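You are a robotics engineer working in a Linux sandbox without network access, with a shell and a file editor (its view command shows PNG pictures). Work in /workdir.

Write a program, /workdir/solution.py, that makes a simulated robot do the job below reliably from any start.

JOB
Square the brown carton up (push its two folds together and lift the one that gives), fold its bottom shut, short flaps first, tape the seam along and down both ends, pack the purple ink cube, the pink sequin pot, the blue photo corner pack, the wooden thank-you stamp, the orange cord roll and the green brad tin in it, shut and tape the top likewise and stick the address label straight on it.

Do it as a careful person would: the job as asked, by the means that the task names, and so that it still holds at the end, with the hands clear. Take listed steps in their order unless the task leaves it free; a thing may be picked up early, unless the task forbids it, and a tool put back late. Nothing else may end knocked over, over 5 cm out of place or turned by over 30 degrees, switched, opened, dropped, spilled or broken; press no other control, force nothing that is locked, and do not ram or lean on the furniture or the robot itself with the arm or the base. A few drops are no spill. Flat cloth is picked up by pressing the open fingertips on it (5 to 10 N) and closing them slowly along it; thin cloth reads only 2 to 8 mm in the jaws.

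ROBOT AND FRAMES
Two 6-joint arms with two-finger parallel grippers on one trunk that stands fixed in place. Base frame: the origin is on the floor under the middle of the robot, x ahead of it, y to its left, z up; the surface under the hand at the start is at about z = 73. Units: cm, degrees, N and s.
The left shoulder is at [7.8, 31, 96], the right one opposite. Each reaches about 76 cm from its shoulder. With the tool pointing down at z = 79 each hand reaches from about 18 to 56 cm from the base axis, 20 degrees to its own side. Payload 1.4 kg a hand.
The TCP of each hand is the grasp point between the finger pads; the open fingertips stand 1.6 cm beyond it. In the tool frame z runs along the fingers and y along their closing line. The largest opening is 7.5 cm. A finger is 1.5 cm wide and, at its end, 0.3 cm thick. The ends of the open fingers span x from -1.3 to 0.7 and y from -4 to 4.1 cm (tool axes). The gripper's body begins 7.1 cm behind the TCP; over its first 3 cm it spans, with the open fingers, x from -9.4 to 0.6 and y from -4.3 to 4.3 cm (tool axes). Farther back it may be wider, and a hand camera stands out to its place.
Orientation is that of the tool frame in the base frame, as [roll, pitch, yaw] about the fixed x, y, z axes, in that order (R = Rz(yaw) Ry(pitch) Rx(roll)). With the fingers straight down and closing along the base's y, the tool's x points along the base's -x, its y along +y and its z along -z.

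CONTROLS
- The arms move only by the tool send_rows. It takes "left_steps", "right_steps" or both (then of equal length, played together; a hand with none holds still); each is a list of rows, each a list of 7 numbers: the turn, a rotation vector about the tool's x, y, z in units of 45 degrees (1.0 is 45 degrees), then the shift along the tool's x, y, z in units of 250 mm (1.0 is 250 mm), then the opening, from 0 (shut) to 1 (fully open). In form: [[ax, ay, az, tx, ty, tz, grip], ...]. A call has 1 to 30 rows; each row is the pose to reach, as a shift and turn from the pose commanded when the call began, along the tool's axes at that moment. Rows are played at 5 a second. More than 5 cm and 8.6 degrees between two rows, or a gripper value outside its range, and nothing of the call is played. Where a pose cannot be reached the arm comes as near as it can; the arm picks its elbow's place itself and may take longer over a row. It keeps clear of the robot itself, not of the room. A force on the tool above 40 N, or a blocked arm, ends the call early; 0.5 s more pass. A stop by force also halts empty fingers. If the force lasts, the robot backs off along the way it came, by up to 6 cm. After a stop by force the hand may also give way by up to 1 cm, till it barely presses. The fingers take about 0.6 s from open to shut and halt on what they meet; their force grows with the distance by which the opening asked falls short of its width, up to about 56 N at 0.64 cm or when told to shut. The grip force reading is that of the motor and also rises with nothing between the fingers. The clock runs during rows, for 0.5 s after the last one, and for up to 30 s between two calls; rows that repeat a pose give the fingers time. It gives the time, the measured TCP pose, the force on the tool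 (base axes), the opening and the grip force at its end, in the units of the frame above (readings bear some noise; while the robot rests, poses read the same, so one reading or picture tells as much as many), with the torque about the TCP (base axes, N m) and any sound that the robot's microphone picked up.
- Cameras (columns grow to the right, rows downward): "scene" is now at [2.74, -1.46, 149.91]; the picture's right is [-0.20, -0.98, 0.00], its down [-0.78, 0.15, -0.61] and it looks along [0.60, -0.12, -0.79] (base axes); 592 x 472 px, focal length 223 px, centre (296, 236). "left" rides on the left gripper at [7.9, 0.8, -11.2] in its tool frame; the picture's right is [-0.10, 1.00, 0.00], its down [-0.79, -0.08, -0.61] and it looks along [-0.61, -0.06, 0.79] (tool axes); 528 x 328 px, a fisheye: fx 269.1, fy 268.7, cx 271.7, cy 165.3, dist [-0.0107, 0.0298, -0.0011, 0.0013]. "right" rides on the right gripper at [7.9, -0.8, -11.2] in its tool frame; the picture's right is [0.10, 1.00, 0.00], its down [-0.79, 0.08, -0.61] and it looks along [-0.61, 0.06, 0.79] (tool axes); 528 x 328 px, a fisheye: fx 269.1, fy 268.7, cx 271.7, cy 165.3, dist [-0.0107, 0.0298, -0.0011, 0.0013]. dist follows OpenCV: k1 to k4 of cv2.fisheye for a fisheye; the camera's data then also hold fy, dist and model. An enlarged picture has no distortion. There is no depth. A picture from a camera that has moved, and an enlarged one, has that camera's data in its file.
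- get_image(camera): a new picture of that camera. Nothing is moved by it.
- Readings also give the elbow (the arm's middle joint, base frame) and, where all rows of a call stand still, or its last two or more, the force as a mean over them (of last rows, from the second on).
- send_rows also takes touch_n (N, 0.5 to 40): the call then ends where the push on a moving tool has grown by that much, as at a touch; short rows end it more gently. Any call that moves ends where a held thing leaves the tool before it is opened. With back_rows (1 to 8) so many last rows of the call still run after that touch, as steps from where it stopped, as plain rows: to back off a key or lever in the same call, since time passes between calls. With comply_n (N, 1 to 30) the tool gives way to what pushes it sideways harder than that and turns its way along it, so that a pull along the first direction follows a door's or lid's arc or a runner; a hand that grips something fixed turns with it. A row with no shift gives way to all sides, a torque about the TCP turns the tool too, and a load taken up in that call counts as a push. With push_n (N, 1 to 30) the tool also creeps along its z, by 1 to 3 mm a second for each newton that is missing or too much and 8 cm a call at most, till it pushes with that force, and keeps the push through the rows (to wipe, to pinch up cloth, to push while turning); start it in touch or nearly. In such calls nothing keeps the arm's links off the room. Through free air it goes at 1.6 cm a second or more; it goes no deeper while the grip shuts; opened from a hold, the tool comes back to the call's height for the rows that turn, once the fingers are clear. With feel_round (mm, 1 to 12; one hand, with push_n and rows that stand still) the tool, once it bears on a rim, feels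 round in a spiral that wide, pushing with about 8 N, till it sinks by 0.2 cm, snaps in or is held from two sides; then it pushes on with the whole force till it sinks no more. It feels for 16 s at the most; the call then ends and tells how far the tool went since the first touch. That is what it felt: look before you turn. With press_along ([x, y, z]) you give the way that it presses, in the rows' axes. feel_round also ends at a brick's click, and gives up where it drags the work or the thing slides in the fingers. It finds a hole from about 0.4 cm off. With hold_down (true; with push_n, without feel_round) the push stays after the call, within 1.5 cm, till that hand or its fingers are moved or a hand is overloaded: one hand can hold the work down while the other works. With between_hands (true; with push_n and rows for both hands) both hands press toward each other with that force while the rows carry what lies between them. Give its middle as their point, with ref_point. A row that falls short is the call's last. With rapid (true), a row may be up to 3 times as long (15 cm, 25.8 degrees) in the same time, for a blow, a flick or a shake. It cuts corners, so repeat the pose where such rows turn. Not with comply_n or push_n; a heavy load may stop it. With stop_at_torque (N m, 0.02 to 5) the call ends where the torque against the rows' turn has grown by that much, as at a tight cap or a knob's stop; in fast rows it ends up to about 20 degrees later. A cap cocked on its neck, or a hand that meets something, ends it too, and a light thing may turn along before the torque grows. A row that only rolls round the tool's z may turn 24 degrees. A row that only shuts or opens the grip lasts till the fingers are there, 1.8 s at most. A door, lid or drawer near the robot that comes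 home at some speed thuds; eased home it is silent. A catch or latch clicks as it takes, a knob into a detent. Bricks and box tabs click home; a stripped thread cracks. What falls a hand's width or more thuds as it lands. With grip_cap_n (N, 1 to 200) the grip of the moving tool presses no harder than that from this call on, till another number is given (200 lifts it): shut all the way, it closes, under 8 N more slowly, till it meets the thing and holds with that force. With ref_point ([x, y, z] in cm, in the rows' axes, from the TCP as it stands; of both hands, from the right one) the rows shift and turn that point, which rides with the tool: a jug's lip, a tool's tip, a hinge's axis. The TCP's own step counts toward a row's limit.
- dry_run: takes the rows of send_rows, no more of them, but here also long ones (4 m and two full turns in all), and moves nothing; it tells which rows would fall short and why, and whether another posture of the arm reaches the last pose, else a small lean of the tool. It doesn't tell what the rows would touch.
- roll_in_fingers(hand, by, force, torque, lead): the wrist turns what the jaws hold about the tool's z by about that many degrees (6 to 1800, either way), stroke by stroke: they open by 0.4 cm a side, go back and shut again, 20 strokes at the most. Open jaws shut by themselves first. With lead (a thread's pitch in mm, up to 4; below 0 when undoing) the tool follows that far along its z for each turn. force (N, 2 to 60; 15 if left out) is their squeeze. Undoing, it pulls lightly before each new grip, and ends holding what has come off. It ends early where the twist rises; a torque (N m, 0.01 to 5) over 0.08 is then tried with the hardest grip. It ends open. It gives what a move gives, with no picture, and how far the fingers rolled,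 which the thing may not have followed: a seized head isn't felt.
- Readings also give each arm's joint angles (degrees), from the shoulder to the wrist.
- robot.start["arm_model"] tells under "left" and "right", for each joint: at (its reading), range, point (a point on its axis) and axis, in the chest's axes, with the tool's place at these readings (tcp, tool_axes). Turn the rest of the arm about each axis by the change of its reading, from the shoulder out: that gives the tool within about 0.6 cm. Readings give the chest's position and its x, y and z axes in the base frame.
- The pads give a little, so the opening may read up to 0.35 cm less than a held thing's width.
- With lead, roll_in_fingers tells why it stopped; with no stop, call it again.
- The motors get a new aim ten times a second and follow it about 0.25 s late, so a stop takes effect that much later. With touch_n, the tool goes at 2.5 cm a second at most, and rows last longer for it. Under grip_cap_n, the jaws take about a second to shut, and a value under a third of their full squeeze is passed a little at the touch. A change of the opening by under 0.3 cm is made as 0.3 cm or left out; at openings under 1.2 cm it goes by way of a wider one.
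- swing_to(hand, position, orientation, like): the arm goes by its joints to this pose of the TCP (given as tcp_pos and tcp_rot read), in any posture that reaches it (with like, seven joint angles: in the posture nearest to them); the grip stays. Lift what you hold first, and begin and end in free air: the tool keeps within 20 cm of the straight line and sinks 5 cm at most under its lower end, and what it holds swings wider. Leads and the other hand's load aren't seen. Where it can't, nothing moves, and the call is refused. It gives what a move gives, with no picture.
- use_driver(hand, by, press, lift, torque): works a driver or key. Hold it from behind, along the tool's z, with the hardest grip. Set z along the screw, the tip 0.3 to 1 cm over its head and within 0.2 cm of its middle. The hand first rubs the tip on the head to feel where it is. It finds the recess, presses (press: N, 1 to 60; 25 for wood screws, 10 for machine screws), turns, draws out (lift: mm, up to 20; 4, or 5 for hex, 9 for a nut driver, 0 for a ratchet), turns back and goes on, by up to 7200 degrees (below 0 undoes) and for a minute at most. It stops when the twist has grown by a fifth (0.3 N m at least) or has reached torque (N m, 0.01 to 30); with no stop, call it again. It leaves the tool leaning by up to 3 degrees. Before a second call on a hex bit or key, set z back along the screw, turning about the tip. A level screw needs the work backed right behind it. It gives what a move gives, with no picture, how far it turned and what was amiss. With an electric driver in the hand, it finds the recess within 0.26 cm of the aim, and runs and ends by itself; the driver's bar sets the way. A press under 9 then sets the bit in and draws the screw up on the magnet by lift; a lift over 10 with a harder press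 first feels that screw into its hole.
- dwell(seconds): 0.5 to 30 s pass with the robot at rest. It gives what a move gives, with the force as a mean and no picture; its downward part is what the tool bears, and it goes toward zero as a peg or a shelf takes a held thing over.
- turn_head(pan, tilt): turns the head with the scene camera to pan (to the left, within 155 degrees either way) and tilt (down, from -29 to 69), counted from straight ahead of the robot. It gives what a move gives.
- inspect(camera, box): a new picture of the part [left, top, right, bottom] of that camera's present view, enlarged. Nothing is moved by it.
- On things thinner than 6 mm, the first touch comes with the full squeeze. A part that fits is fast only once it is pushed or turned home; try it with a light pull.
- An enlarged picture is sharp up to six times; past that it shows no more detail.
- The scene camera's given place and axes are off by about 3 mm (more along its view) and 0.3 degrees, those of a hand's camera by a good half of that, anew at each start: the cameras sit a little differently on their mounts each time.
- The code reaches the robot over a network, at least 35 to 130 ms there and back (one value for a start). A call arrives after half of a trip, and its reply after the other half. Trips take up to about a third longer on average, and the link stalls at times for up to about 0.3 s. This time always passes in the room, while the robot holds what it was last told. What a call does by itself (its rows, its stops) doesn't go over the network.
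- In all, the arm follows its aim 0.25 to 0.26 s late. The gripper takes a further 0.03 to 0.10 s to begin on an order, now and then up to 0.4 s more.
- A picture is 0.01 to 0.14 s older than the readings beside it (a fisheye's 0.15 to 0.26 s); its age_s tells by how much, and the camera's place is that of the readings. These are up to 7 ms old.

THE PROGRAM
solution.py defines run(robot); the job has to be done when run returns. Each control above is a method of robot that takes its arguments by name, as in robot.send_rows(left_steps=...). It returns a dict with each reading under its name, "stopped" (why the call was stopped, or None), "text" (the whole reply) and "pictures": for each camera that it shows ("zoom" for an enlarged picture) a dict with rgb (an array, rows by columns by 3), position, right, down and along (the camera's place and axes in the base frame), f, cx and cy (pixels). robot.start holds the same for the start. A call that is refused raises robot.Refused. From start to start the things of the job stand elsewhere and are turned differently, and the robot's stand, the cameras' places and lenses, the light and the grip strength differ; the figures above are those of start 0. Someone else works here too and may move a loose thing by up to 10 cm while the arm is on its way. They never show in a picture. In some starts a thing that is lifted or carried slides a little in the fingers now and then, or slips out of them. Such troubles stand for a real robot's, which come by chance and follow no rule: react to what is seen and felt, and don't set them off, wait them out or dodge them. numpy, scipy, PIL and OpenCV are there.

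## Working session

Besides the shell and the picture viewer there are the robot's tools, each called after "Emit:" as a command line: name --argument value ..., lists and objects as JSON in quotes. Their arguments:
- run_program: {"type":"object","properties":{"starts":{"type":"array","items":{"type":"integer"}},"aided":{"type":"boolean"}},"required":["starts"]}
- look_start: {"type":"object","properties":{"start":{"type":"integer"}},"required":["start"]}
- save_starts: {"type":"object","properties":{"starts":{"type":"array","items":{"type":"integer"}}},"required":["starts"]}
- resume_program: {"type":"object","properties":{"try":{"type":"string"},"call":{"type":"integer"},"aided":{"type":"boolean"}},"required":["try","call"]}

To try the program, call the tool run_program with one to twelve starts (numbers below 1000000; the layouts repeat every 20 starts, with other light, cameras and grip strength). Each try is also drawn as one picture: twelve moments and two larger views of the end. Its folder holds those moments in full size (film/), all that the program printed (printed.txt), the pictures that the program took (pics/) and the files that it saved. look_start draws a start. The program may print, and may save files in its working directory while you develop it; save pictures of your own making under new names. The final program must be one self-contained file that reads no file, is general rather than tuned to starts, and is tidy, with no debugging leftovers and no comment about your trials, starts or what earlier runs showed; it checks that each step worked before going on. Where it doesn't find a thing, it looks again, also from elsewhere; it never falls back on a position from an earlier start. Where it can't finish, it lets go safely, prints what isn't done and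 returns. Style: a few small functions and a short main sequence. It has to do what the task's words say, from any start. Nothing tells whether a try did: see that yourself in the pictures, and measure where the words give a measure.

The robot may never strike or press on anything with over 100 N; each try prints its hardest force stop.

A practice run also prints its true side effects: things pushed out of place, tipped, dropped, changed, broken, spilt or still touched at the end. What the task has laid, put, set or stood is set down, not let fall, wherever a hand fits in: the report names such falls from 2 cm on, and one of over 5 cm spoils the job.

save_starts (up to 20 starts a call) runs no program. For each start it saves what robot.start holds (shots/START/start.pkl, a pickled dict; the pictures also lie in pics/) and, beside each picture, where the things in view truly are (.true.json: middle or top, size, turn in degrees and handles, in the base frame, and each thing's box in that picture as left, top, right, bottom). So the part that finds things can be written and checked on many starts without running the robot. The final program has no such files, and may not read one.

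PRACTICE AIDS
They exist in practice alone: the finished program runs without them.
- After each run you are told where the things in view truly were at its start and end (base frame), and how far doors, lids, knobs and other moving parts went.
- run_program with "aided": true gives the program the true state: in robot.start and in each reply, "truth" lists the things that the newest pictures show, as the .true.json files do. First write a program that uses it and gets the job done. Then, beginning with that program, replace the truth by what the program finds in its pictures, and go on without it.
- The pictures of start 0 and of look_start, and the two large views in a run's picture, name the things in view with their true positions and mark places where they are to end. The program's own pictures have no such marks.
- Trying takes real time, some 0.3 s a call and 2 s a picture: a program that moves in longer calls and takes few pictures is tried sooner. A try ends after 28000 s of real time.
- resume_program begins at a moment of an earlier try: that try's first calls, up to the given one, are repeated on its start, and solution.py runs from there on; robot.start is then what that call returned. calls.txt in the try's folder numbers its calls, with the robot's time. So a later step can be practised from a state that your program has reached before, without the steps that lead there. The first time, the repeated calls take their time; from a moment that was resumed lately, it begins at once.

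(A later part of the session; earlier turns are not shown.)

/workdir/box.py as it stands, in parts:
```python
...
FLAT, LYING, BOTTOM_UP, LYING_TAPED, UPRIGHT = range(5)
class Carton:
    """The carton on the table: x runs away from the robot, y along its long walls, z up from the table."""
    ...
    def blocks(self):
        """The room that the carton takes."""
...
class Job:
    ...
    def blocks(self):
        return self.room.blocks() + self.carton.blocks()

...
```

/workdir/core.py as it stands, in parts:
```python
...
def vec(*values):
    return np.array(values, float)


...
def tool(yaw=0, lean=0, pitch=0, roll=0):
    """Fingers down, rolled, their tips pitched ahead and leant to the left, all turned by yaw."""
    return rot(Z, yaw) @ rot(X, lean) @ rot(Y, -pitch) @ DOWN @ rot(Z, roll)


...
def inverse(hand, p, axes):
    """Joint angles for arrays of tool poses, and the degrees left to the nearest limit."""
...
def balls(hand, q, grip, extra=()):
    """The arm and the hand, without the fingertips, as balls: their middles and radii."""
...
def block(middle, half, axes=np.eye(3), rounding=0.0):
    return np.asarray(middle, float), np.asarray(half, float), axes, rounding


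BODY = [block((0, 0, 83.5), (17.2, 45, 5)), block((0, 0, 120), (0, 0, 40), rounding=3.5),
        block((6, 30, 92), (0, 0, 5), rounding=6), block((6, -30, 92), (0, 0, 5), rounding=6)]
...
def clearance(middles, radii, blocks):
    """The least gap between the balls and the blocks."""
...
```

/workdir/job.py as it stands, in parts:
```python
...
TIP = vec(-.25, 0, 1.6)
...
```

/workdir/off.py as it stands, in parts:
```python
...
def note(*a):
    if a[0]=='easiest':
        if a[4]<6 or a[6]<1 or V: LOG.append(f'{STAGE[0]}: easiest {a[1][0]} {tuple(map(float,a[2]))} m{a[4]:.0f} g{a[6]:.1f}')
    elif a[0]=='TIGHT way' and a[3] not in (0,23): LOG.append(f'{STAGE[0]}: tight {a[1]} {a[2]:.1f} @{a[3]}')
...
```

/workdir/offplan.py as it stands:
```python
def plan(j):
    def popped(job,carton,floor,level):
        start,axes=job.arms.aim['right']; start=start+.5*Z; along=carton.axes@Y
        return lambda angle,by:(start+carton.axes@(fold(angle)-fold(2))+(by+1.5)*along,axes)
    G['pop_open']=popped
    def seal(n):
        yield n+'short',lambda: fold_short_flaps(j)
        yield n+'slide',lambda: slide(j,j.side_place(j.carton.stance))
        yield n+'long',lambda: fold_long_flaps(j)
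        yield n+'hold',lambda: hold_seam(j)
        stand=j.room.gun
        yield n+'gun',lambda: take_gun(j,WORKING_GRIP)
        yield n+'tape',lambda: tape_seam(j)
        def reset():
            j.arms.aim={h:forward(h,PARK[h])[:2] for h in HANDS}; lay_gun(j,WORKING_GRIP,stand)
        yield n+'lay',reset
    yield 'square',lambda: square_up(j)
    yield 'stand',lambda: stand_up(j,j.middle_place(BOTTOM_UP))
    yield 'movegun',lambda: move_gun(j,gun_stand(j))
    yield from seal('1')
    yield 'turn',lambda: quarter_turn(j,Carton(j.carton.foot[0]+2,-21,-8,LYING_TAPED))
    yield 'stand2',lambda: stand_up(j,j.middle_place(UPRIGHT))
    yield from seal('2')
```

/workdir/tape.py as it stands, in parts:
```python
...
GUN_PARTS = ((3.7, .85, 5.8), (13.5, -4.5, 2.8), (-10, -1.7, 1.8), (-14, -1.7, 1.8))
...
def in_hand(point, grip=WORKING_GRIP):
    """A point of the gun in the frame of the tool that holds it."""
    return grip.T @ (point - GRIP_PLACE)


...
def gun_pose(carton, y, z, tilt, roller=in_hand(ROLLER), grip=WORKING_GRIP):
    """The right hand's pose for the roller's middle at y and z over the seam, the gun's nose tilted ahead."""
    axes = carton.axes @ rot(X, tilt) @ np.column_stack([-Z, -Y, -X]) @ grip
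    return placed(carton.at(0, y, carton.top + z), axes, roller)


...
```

```bash
cd /workdir; sed -i "s/^    if a\[0\]=='easiest':/    if not isinstance(a[0],str): return\n    if a[0]=='easiest':/" off.py; time python3 off.py 0 1 17
```

```text
== layout 0 edge 37.05
   stand: easiest l (40.0, 20.0, 5.0) m-31 g5.4
   1tape: tight left -1.4 @22
   turn: easiest l (14.0, 40.0) m9 g0.7
   stand2: easiest l (40.0, 20.0, 5.0) m-9 g4.1
   stand l margin -52.2 [ 53. -10. 102.] [ 32.  62.  14.  72.  49. -53.]
   movegun r room 0.3 [ 51. -65.  76.] 15
   1short arms 1.2
   1long l margin -51.1 [ 45. -19.  93.] [40. 74. 14. 64. 49. 38.]
   1hold l margin -53.1 [ 46. -16.  97.] [37. 71. 14. 70. 48. 35.]
   1gun r room -0.8 [ 41. -68.  76.] 15
   1tape arms 1.1
   turn l margin -58.9 [ 49.   3. 104.] [  13.   83.   24. -111.    0.  177.]
   stand2 l margin -22.3 [ 53. -10.  94.] [ 32.  69.  14.  65.  49. -53.]
   2short arms 1.6
   2long l margin -35.9 [ 45. -19.  85.] [40. 83. 14. 56. 49. 38.]
   2hold l margin -36.6 [ 45. -19.  85.] [40. 82. 14. 56. 49. 38.]
   2gun r room -0.8 [ 41. -68.  76.] 15
   2tape arms -1.2
== layout 1 edge 25.8
   stand: easiest l (40.0, 36.0, 5.0) m2 g1.5
   1tape: tight left -2.0 @22
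   2tape: easiest l (6.0, 0.0, 18.0, 120.0) m22 g0.3
   stand l margin -20.2 [ 49. -10. 102.] [ 35.  61.  14.  72.  50. -50.]
   movegun r room 0.5 [ 41. -53.  76.] 15
   1short arms 1.7
   1short l margin -8.8 [ 43.  -6. 100.] [ 40.  59.  14.  89.  66. -51.]
   1slide r margin 3.0 [ 35. -20. 114.] [-11.  -2.  91.  85.  40.  81.]
   1long l margin -23.1 [ 41. -19.  94.] [42. 73. 14. 64. 50. 41.]
   1hold l margin -24.6 [ 42. -16.  97.] [39. 70. 14. 70. 49. 38.]
   1gun r room -0.8 [ 30. -68.  76.] 15
   1tape arms 0.8
   1tape l room -0.5 [ 36. -21.  87.] 1
   turn l margin 3.0 [16. 27. 96.] [ 23. -11. 124.  85.  96.   8.]
   stand2 l margin 1.6 [ 49. -12.  94.] [ 37.  60.  31.  54.  51. -47.]
   2short arms 1.7
   2long l margin -7.2 [ 42. -19.  85.] [42. 82. 14. 55. 50. 41.]
   2hold l margin -8.0 [ 42. -19.  85.] [42. 82. 14. 55. 50. 41.]
   2gun r room -0.8 [ 30. -68.  76.] 15
   2tape arms -1.9
   2tape l room -1.2 [ 37. -18.  80.] 1
== layout 17 edge 20.05
   stand: easiest l (40.0, 36.0, 5.0) m2 g0.5
   1tape: tight left -2.0 @22
   turn: easiest l (14.0, 60.0) m7 g-2.0
   2tape: easiest l (6.0, 0.0, 18.0, 120.0) m22 g0.3
   square r room -1.0 [ 29. -44.  82.] 1
   stand l room 0.3 [ 23. -15.  91.] 1
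   stand l margin -20.2 [ 49. -10. 102.] [ 35.  61.  14.  72.  50. -50.]
   movegun r room 0.5 [ 33. -62.  76.] 15
   1short r margin 3.0 [ 27. -42. 100.] [-33.   5.  96.  85.  73. -57.]
   1short arms 1.7
   1short l margin -8.8 [ 43.  -6. 100.] [ 40.  59.  14.  89.  66. -51.]
   1slide r margin 3.0 [ 35. -20. 114.] [-11.  -2.  91.  85.  40.  81.]
   1long l margin -23.1 [ 41. -19.  94.] [42. 73. 14. 64. 50. 41.]
   1hold l margin -24.6 [ 42. -16.  97.] [39. 70. 14. 70. 49. 38.]
   1gun r room -0.8 [ 24. -68.  76.] 15
   1tape arms 0.8
   1tape l room -0.5 [ 36. -21.  87.] 1
   turn l room -2.1 [46. -6. 83.] 8
   turn l margin -60.6 [ 47.   3. 104.] [  13.   70.   55. -121.    1.  179.]
   stand2 l margin 1.6 [ 49. -12.  94.] [ 37.  60.  31.  54.  51. -47.]
   2short arms 1.7
   2long l margin -7.2 [ 42. -19.  85.] [42. 82. 14. 55. 50. 41.]
   2hold l margin -8.0 [ 42. -19.  85.] [42. 82. 14. 55. 50. 41.]
   2gun r room -0.8 [ 24. -68.  76.] 15
   2tape arms -1.9
   2tape l room -1.2 [ 37. -18.  80.] 1
real	2m3.134s
user	2m0.955s
sys	0m0.905s
```

```bash
cd /workdir; cat > h4.py <<'E'
from aid import *
from tape import *
import sys
load=[(*in_hand(vec(x,y,2.85)),r) for x,y,r in GUN_PARTS]+[(-.3,s*1.5,.6,1) for s in(1,-1)]
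def B(hand,poses,grip,extra=()):
    q,m=inverse(hand,np.array([p[0] for p in poses]),np.array([p[1] for p in poses])); return (*balls(hand,q,grip,extra),m,q)
opts=np.array(list(itertools.product((5.5,-5.5),(-7,-3,1,5,9),range(-140,11,15),(15,25,40,55),range(-180,180,45))))
AX=np.array([tool(a,0,90-e,r) for _,_,a,e,r in opts])
table=[block((70,0,63),(51,100,10)),*BODY]
for stance in (BOTTOM_UP,UPRIGHT):
  for x in (42,48):
    for y in (-14,-18,-22):
      row=[]
      for yaw in (10,20,30,40,50,60,75):
        c=Carton(x,y,yaw,stance,True)
        way=[gun_pose(c,*s) for s in ((-15,-5,12),(-12.6,2,12),(-10,3,12),(-2,1.25,12),(4,1.25,-15),(10,1.25,-44),(13.5,1.5,-44),(12.6,-1,-44),(12.6,-4.5,-44))]
        M,r,m,q=B('right',way,.3,load); gb=clearance(M,r,BODY[:3]).min()
        P=c.foot+np.column_stack([opts[:,:2],np.full(len(opts),c.top+.2)])@c.axes.T-AX@TIP
        ql,ml=inverse('left',P,AX); ok=ml>12
        L,rl=balls('left',ql[ok],0,[(-.3,0,.6,.5)]); g0=clearance(L[:,:-9],rl[:-9],table+c.blocks()); g0=np.minimum(g0,clearance(L[:,-8:],rl[-8:],table))
        gun=np.zeros(len(r),bool); gun[-14:-10]=True
        Mm=M[3:].reshape(-1,3); rr=np.tile(r+np.where(gun,0,3.5),len(M)-3)
        k=g0>.7; L=L[k]
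        d=(np.linalg.norm(L[:,:,None]-Mm,axis=-1)-rl[:,None]-rr).min((1,2))
        i=d.argmax(); o=opts[ok][k][i]
        row.append(f'{m.min():3.0f}/{gb:2.0f}/{d[i]:4.1f}{"F" if o[0]>0 else "N"}{o[1]:+.0f}')
      print(stance,x,y,' | '.join(row))
E
time python3 h4.py
```

```text
2 42 -14  20/ 8/-3.7N-3 |  25/ 7/-3.9F+9 |  30/ 5/ 0.0F+9 |  32/ 3/ 3.5F+5 |  27/ 2/ 4.2F-7 |   5/ 5/ 4.4F-7 | -65/ 7/ 4.5F-7
2 42 -18  21/ 9/-4.0N+9 |  26/ 8/-2.5F+9 |  32/ 5/ 1.5F+9 |  28/ 4/ 3.5F+5 |  23/ 4/ 3.7F+1 | -12/ 7/ 4.3F-7 | -84/ 8/ 4.6F-7
2 42 -22  23/11/-3.6N+9 |  28/ 8/-0.8F+9 |  30/ 7/ 2.9F+9 |  25/ 5/ 3.5F+5 |  12/ 7/ 3.6F+1 | -34/ 9/ 4.1F-7 | -105/ 5/ 4.6F-7
2 48 -14  25/10/-2.4N-7 |  32/10/-4.5N+9 |  39/ 9/-1.2F+9 |  34/ 8/ 3.3F+9 |   2/ 8/ 3.5F+1 | -42/10/ 4.1F-7 | -115/11/ 5.0F-7
2 48 -18  27/12/-2.5N-3 |  34/11/-2.4F+9 |  37/10/ 0.5F+9 |  30/ 9/ 3.3F+9 | -12/10/ 3.6F+1 | -57/11/ 3.7F+1 | -132/11/ 4.3F-7
2 48 -22  30/13/-2.5N+1 |  36/12/-1.0F+9 |  33/11/ 2.3F+9 |  15/11/ 3.4F+5 | -29/11/ 3.5F+1 | -76/11/ 3.7F+1 | -152/11/ 3.9F-3
4 42 -14  20/ 7/-6.1F+9 |  25/ 4/-1.7F+9 |  30/ 3/ 1.5F+9 |  32/ 2/ 3.5F+1 |  21/ 2/ 4.2F-7 |   9/ 2/ 4.4F-7 | -29/ 2/ 4.5F-7
4 42 -18  21/ 7/-5.6F+9 |  26/ 4/-1.1F+9 |  32/ 3/ 2.1F+9 |  25/ 2/ 3.6F+1 |  13/ 2/ 3.7F+1 |   3/ 2/ 4.3F-7 | -48/ 2/ 4.6F-7
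4 42 -22  23/ 7/-4.6F+9 |  28/ 4/-0.7F+9 |  30/ 3/ 2.7F+9 |  17/ 2/ 3.5F+5 |   6/ 2/ 3.6F+1 |  -1/ 2/ 4.1F-7 | -70/-4/ 4.6F-7
4 48 -14  25/10/-4.0N-7 |  32/10/-4.0F+9 |  39/ 7/-0.5F+9 |  34/ 6/ 3.3F+9 |  24/ 5/ 3.5F+1 |  -7/ 5/ 4.1F-7 | -82/ 6/ 4.4F-7
4 48 -18  27/11/-4.1N-3 |  34/10/-3.5F+9 |  37/ 7/ 0.6F+9 |  29/ 6/ 3.3F+9 |  16/ 5/ 3.6F+1 | -21/ 5/ 4.1F-7 | -99/ 6/ 4.4F-7
4 48 -22  30/12/-3.9N+1 |  36/10/-1.9F+9 |  33/ 7/ 1.5F+9 |  21/ 6/ 3.4F+5 |   8/ 5/ 3.6F+1 | -41/ 5/ 3.7F+1 | -120/ 6/ 4.8F-7
real	0m18.038s
user	0m15.486s
sys	0m2.353s
```

```bash
cd /workdir && ls && wc -l *.py
```

```text
aid.py
box.py
cam.py
core.py
dj.py
h4.py
job.py
last.sh
mk.sh
mont.py
off.py
offplan.py
old
pics
rooms
runs
s2.py
see.py
shots
solution.py
start0
t0.py
t1.py
tape.py
tdev.py
v2.py
    45 aid.py
    58 box.py
    40 cam.py
   315 core.py
    37 dj.py
    27 h4.py
   333 job.py
    12 mont.py
    57 off.py
    23 offplan.py
     6 s2.py
   105 see.py
  1106 solution.py
     1 t0.py
    15 t1.py
   174 tape.py
     6 tdev.py
    21 v2.py
  2381 total
```

```bash
cd /workdir && cat core.py
```

```text
import itertools

import cv2
import numpy as np
from scipy import ndimage, optimize
from scipy.spatial.transform import Rotation

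X, Y, Z = np.eye(3)
TABLE = 73.0
HANDS = ("left", "right")
SIDE = {"left": 1, "right": -1}


class Failed(Exception):
    """A step of the job did not work."""


# ---------------------------------------------------------------- geometry

def vec(*values):
    return np.array(values, float)


def unit(v):
    return v / np.linalg.norm(v, axis=-1, keepdims=True)


def rot(axis, degrees):
    return Rotation.from_rotvec(np.multiply.outer(np.radians(degrees), axis)).as_matrix()


def turn_between(a, b):
    return np.degrees(Rotation.from_matrix(a.T @ b).magnitude())


def sin(degrees):
    return np.sin(np.radians(degrees))


def cos(degrees):
    return np.cos(np.radians(degrees))


def heading(v):
    return np.degrees(np.arctan2(v[..., 1], v[..., 0]))


def wrap(degrees, period=360):
    return (degrees + period / 2) % period - period / 2


DOWN = rot(Y, 180)


def tool(yaw=0, lean=0, pitch=0, roll=0):
    """Fingers down, rolled, their tips pitched ahead and leant to the left, all turned by yaw."""
    return rot(Z, yaw) @ rot(X, lean) @ rot(Y, -pitch) @ DOWN @ rot(Z, roll)


# ---------------------------------------------------------------- the arms' model

LIMITS = vec((-148, 173), (-88, 118), (2, 175), (-88, 88), (2, 178), (-118, 118))
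STIFFNESS = vec(250, 250, 250, 12.5, 12.5, 10)
UPPER_ARM, FOREARM, WRIST_LINK, WRIST = 26.4, 25.224, 7.4, vec(-4.4, 0, -16.63)
PARK = {"left": vec(-10, -35, 120, 75, 90, 0), "right": vec(-65, -20, 110, 70, 90, 0)}


def forward(hand, q):
    """Tool position and axes, and points along the arm, for arrays of joint angles."""
    s = -SIDE[hand]
    q1, q2, q3, q4, q5, q6 = np.moveaxis(np.asarray(q, float)[..., None], -2, 0)
    out, across = cos(q1) * X + sin(s * q1) * Y, cos(q1) * Y - sin(s * q1) * X

    def rising(angle):
        return cos(angle) * out + sin(angle) * Z

    shoulder = vec(6, -30 * s, 96) + 2 * out
    elbow = shoulder + UPPER_ARM * rising(90 - q2)
    joint = elbow + FOREARM * rising(103.76 - q2 - q3)
    link, up = rising(90 - q2 - q3 - q4), rising(180 - q2 - q3 - q4)
    wrist = joint + WRIST_LINK * link
    z = sin(q5) * link + s * cos(q5) * across
    x = np.cross(up, z) * sin(s * q6) - up * cos(q6)
    axes = np.stack([x, np.cross(z, x), z], -1)
    back = elbow + 5 * rising(180 - q2 - q3)
    arm = [wrist, wrist + 5.5 * up, joint, (joint + wrist + 5 * up) / 2, (elbow + back) / 2]
    arm += [joint + (back - joint) * t for t in (.25, .5, .75)]
    return wrist - axes @ WRIST, axes, np.stack(arm, -2)


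def inverse(hand, p, axes):
    """Joint angles for arrays of tool poses, and the degrees left to the nearest limit."""
    s = -SIDE[hand]
    w = p + axes @ WRIST - vec(6, -30 * s, 96)
    out = unit(w * (1, 1, 0))
    x, y, z = np.moveaxis(axes, -1, 0)
    pitch = np.degrees(np.arctan2(-z[..., 2], (z * out).sum(-1)))
    up = sin(pitch)[..., None] * out + cos(pitch)[..., None] * Z
    r = (w * out).sum(-1) - 2 - WRIST_LINK * cos(pitch)
    h = w[..., 2] + WRIST_LINK * sin(pitch)
    d = np.hypot(r, h)
    bend = np.arccos(np.clip((d * d + UPPER_ARM ** 2 - FOREARM ** 2) / (2 * d * UPPER_ARM), -1, 1))
    q2 = 90 - np.degrees(np.arctan2(h, r) + bend)
    q3 = 103.76 - q2 - np.degrees(np.arctan2(h - UPPER_ARM * cos(q2), r - UPPER_ARM * sin(q2)))
    q5 = np.degrees(np.arccos(np.clip(s * (z * np.cross(Z, out)).sum(-1), -1, 1)))
    q6 = np.degrees(np.arctan2(s * (y * up).sum(-1), -(x * up).sum(-1)))
    q = np.stack([s * heading(w), q2, q3, wrap(pitch - q2 - q3 + 90), q5, q6], -1)
    margin = np.minimum(q - LIMITS[:, 0], LIMITS[:, 1] - q).min(-1)
    return q, np.minimum(margin, (51.2 - d) * 10)


def braced(hand, p, axes, *loads):
    """The pose to command so that the soft arm stays at (p, axes) while it exerts (force, tool point) loads."""
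    q = inverse(hand, p, axes)[0]
    places, frames, _ = forward(hand, q + np.degrees(1e-4) * np.eye(6))
    torque = sum((places + frames @ at - p - axes @ at) @ force for force, at in loads) * 100
    return forward(hand, np.clip(q + np.degrees(torque / STIFFNESS), LIMITS[:, 0] + .5, LIMITS[:, 1] - .5))[:2]


def balls(hand, q, grip, extra=()):
    """The arm and the hand, without the fingertips, as balls: their middles and radii."""
    p, axes, arm = forward(hand, q)
    parts = [(-4.4, 0, -10, 3.1), (-4.4, 0, -13, 3.1), (-8.2, 0, -9.3, 1.7), (8, 0, -11.7, 2), (3.5, 0, -11.7, 1)]
    parts += [(x, y, -7, 1.3) for x in (-8.4, -4.4, -.6) for y in (-3.1, 0, 3.1)]
    for s, (x, z, radius) in itertools.product((1, -1), ((-8.3, -5.8, 1.3), (-.7, -5.8, 1.3), (-4.6, -3.6, .9), (-.4, -3.3, .9))):
        parts.append((x, s * (grip * 3.75 + radius), z, radius))
    parts = np.array(parts + list(extra))
    middles = p[..., None, :] + np.einsum("...ij,kj->...ki", axes, parts[:, :3])
    return np.concatenate([middles, arm], -2), np.concatenate([parts[:, 3], (3.3, 4.2, 4.5, 4, 6, 4, 4.2, 4.5)])


def block(middle, half, axes=np.eye(3), rounding=0.0):
    return np.asarray(middle, float), np.asarray(half, float), axes, rounding


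BODY = [block((0, 0, 83.5), (17.2, 45, 5)), block((0, 0, 120), (0, 0, 40), rounding=3.5),
        block((6, 30, 92), (0, 0, 5), rounding=6), block((6, -30, 92), (0, 0, 5), rounding=6)]


def arm_blocks(hand, poses, extra=(), spare=3.0):
    """The room that an arm claims from the other one in these poses."""
    return [block(middle, (0, 0, 0), rounding=radius + spare) for pose in poses
            for middle, radius in zip(*balls(hand, inverse(hand, *pose)[0], .4, extra))]


def clearance(middles, radii, blocks):
    """The least gap between the balls and the blocks."""
    gaps = []
    for middle, half, axes, rounding in blocks:
        d = np.abs((middles - middle) @ axes) - half
        gaps.append((np.linalg.norm(np.maximum(d, 0), axis=-1) + np.minimum(d.max(-1), 0) - radii).min(-1) - rounding)
    return np.min(gaps, 0)


def easiest(hand, options, poses, grip, blocks, cost=lambda *option: 0, extra=(), room=1.5):
    """Of all combinations of options, the one whose poses(...) keep best within reach and clear of the blocks."""
    options = list(itertools.product(*options))
    paths = [poses(*option) for option in options]
    q, margin = inverse(hand, *(np.array([[pose[i] for pose in path] for path in paths]) for i in (0, 1)))
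    margin, gap = margin.min(-1), clearance(*balls(hand, q, grip, extra), blocks).min(-1)
    score = np.array([cost(*option) for option in options], float)
    score += np.maximum(0, 15 - margin) * 2 + np.maximum(0, 4 - margin) * 50
    score += np.maximum(0, room - gap) * 30 + np.maximum(0, .4 - gap) * 200
    best = int(np.argmin(score))
    note("easiest", hand, options[best], "margin", margin[best].round(), "gap", gap[best].round(1))
    return options[best]


def free_way(hand, start, goal, grip, blocks, extra, seed):
    """Joint angles from start to goal, by way of the posture that keeps the way short and clear."""
    extra = list(extra) + [(-.3, s * grip * 3.75, .6, 1.2) for s in (1, -1)]
    random = np.random.default_rng(seed)
    vias = start + (goal - start) * random.uniform(.1, .9, (240, 1))
    vias += random.normal(size=(240, 6)) * (25, 30, 30, 25, 15, 15) * np.linspace(0, 1.3, 240)[:, None]
    vias = np.clip(vias, LIMITS[:, 0] + (0, 30, 25, 3, 10, 3), LIMITS[:, 1] - (0, 0, 20, 3, 10, 3))[:, None]
    t = np.linspace(0, 1, 13)[1:, None]
    ways = np.concatenate([start + (vias - start) * t, vias + (goal - vias) * t], 1)
    middles, radii = balls(hand, ways, grip, extra)
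    length = np.linalg.norm(np.diff(middles[..., [0, -9], :], axis=1), axis=-1).sum((1, 2))
    lack = np.maximum(0, 4 - clearance(middles, radii, blocks))
    cramped = np.maximum(0, 24 - np.linalg.norm(middles[..., -8, :2] - (6, 30 * SIDE[hand]), axis=-1)).max(1)
    cramped += np.maximum(0, 3 - inverse(hand, *forward(hand, ways)[:2])[1]).max(1)
    best = int(np.argmin(length / 2 + (lack ** 2).sum(1) * 3 + lack.max(1) * 30 + cramped * 10))
    if lack[best].max() > 3: note("TIGHT way", hand, 4 - lack[best].max(), lack[best].argmax())
    return ways[best]


# ---------------------------------------------------------------- moving

class Arms:
    """The robot, with the pose and the grip that each hand was last told."""

    def __init__(self, robot):
        self.robot, self.reading = robot, robot.start
        self.aim = {hand: self.pose(hand) for hand in HANDS}
        self.grip = {hand: min(1.0, self.opening(hand) / 7.5) for hand in HANDS}
        self.load = dict.fromkeys(HANDS, ())

    def call(self, name, **arguments):
        reply = getattr(self.robot, name)(**arguments)
        if "left_tcp_pos" in reply:
            self.reading = reply
        return reply

    def pose(self, hand):
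        axes = Rotation.from_euler("xyz", self.reading[hand + "_tcp_rot"], degrees=True).as_matrix()
        return np.array(self.reading[hand + "_tcp_pos"], float), axes

    def point(self, hand, at):
        p, axes = self.pose(hand)
        return p + axes @ at

    def force(self, hand):
        return np.array(self.reading[hand + "_contact_force"], float)

    def opening(self, hand):
        return self.reading[hand + "_opening"]

    def heard(self, sound):
        return any(line.startswith("heard") and sound in line for line in self.reading["text"].splitlines())

    def play(self, paths, step=3.0, turn=7.0, **options):
        """Take the hands together through their lists of poses (position, axes[, grip]); False if stopped."""
        count = max(len(path) for path in paths.values())
        rows = {hand: [(*self.aim[hand], self.grip[hand])] for hand in paths}
        for i in range(count):
            legs = {hand: (rows[hand][-1], path[min(i, len(path) - 1)]) for hand, path in paths.items()}
            parts = max(max(np.linalg.norm(b[0] - a[0]) / step, turn_between(a[1], b[1]) / turn) for a, b in legs.values())
            parts = max(1, int(np.ceil(parts)))
            for hand, (a, b) in legs.items():
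                swing = Rotation.from_matrix(a[1].T @ b[1]).as_rotvec()
                for t in np.arange(1, parts + 1) / parts:
                    axes = a[1] @ Rotation.from_rotvec(swing * t).as_matrix()
                    rows[hand].append((a[0] + (b[0] - a[0]) * t, axes, b[2] if len(b) > 2 else a[2]))
        check_rows(rows)
        for first in range(1, len(next(iter(rows.values()))), 30):
            steps = {}
            for hand in paths:
                (p0, axes0), chunk = self.aim[hand], rows[hand][first:first + 30]
                steps[hand + "_steps"] = [
                    [*(Rotation.from_matrix(axes0.T @ axes).as_rotvec(degrees=True) / 45).tolist(),
                     *(axes0.T @ (p - p0) / 25).tolist(), float(grip)] for p, axes, grip in chunk]
                self.aim[hand], self.grip[hand] = chunk[-1][:2], chunk[-1][2]
            reply = self.call("send_rows", **steps, **options)
            if reply["stopped"] or "out of reach" in reply["text"]:
                note("STOPPED", reply["stopped"] or re.findall(".*out of reach.*", reply["text"]))
                before, self.aim = self.aim, {hand: self.pose(hand) for hand in HANDS}
                for hand in set(HANDS) - set(paths):
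                    if np.linalg.norm(before[hand][0] - self.aim[hand][0]) > 1:
                        self.play({hand: [before[hand]]}, 1)
                return False
        return True

    def shift(self, step=3.0, **shifts):
        return self.play({hand: [(self.aim[hand][0] + by, self.aim[hand][1])] for hand, by in shifts.items()}, step)

    def jaws(self, **grips):
        return self.play({hand: [(*self.aim[hand], grip)] * 3 for hand, grip in grips.items()})

    def travel(self, hand, goal, grip, blocks):
        """Bring a hand through free air, round the blocks and the other arm, to its goal pose."""
        other, = set(HANDS) - {hand}
        blocks = blocks + arm_blocks(other, [self.pose(other)], self.load[other])
        for seed in range(3):
            ends = inverse(hand, *self.aim[hand])[0], inverse(hand, *goal)[0]
            way = free_way(hand, *ends, max(grip, self.grip[hand]), blocks, self.load[hand], seed)
            if self.play({hand: [(*pose, grip) for pose in zip(*forward(hand, way)[:2])]}, 4.5, 8.0):
                return
        raise Failed("an arm does not get through")

    def settle(self, goals, tolerance=.12):
        """Correct the commands for sag and friction until the hands read as at their goals (position, axes)."""
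        for _ in range(3):
            errors = {hand: goal[0] - self.pose(hand)[0] for hand, goal in goals.items()}
            errors = {hand: error for hand, error in errors.items() if np.linalg.norm(error) > tolerance}
            if errors:
                self.shift(**{hand: np.clip(error * .8, -1, 1) for hand, error in errors.items()})

    def track(self, goals, at, offsets):
        """Move to the goals plus the offsets, and add to these what the tools' points `at` still fall short."""
        moved = self.play({hand: [(p + offsets[hand], axes)] for hand, (p, axes) in goals.items()}, 1.5)
        for hand, (p, axes) in goals.items():
            offsets[hand] = offsets[hand] + np.clip(.8 * (p + axes @ at[hand] - self.point(hand, at[hand])), -.8, .8)
        return moved

    def touch_down(self, hand, reach=3.0):
        """Lower the hand until it no longer follows; the height that it then reads."""
        for _ in range(int(reach / .4)):
            before = self.pose(hand)[0][2]
            self.shift(**{hand: -.4 * Z})
            height = self.pose(hand)[0][2]
            if self.force(hand)[2] > 3.5 and before - height < .22 and height > self.aim[hand][0][2] + .1:
                return height
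        raise Failed("a hand did not find the surface under it")


class Contact:
    """A point of a hand that is led over surfaces with a chosen force, which the soft arm's stretch provides."""

    def __init__(self, arms, hand, at, *loads):
        self.arms, self.hand, self.at, self.loads = arms, hand, at, loads
        self.sag, self.misread = np.zeros(3), np.zeros(3)

    def go(self, goal, force=np.zeros(3), drag=np.zeros(3), touching=True):
        """Go to the goal pose; how far from it the point came to rest. The readings' error is learnt from the touch."""
        p, axes = goal[0] + self.misread, goal[1]
        pose = braced(self.hand, p + self.sag, axes, (force + drag, self.at), *self.loads)
        if not self.arms.play({self.hand: [pose]}, 1.2, 5):
            raise Failed("a hand was stopped")
        error = self.arms.point(self.hand, self.at) - p - axes @ self.at
        across = force * (error @ force) / max(force @ force, 1e-6)
        if np.linalg.norm(across) < 1.5:
            self.sag = self.sag - np.clip(.6 * (error - across), -.5, .5)
            self.misread = self.misread + np.clip(.7 * across, -.5, .5) * touching
        return error
```

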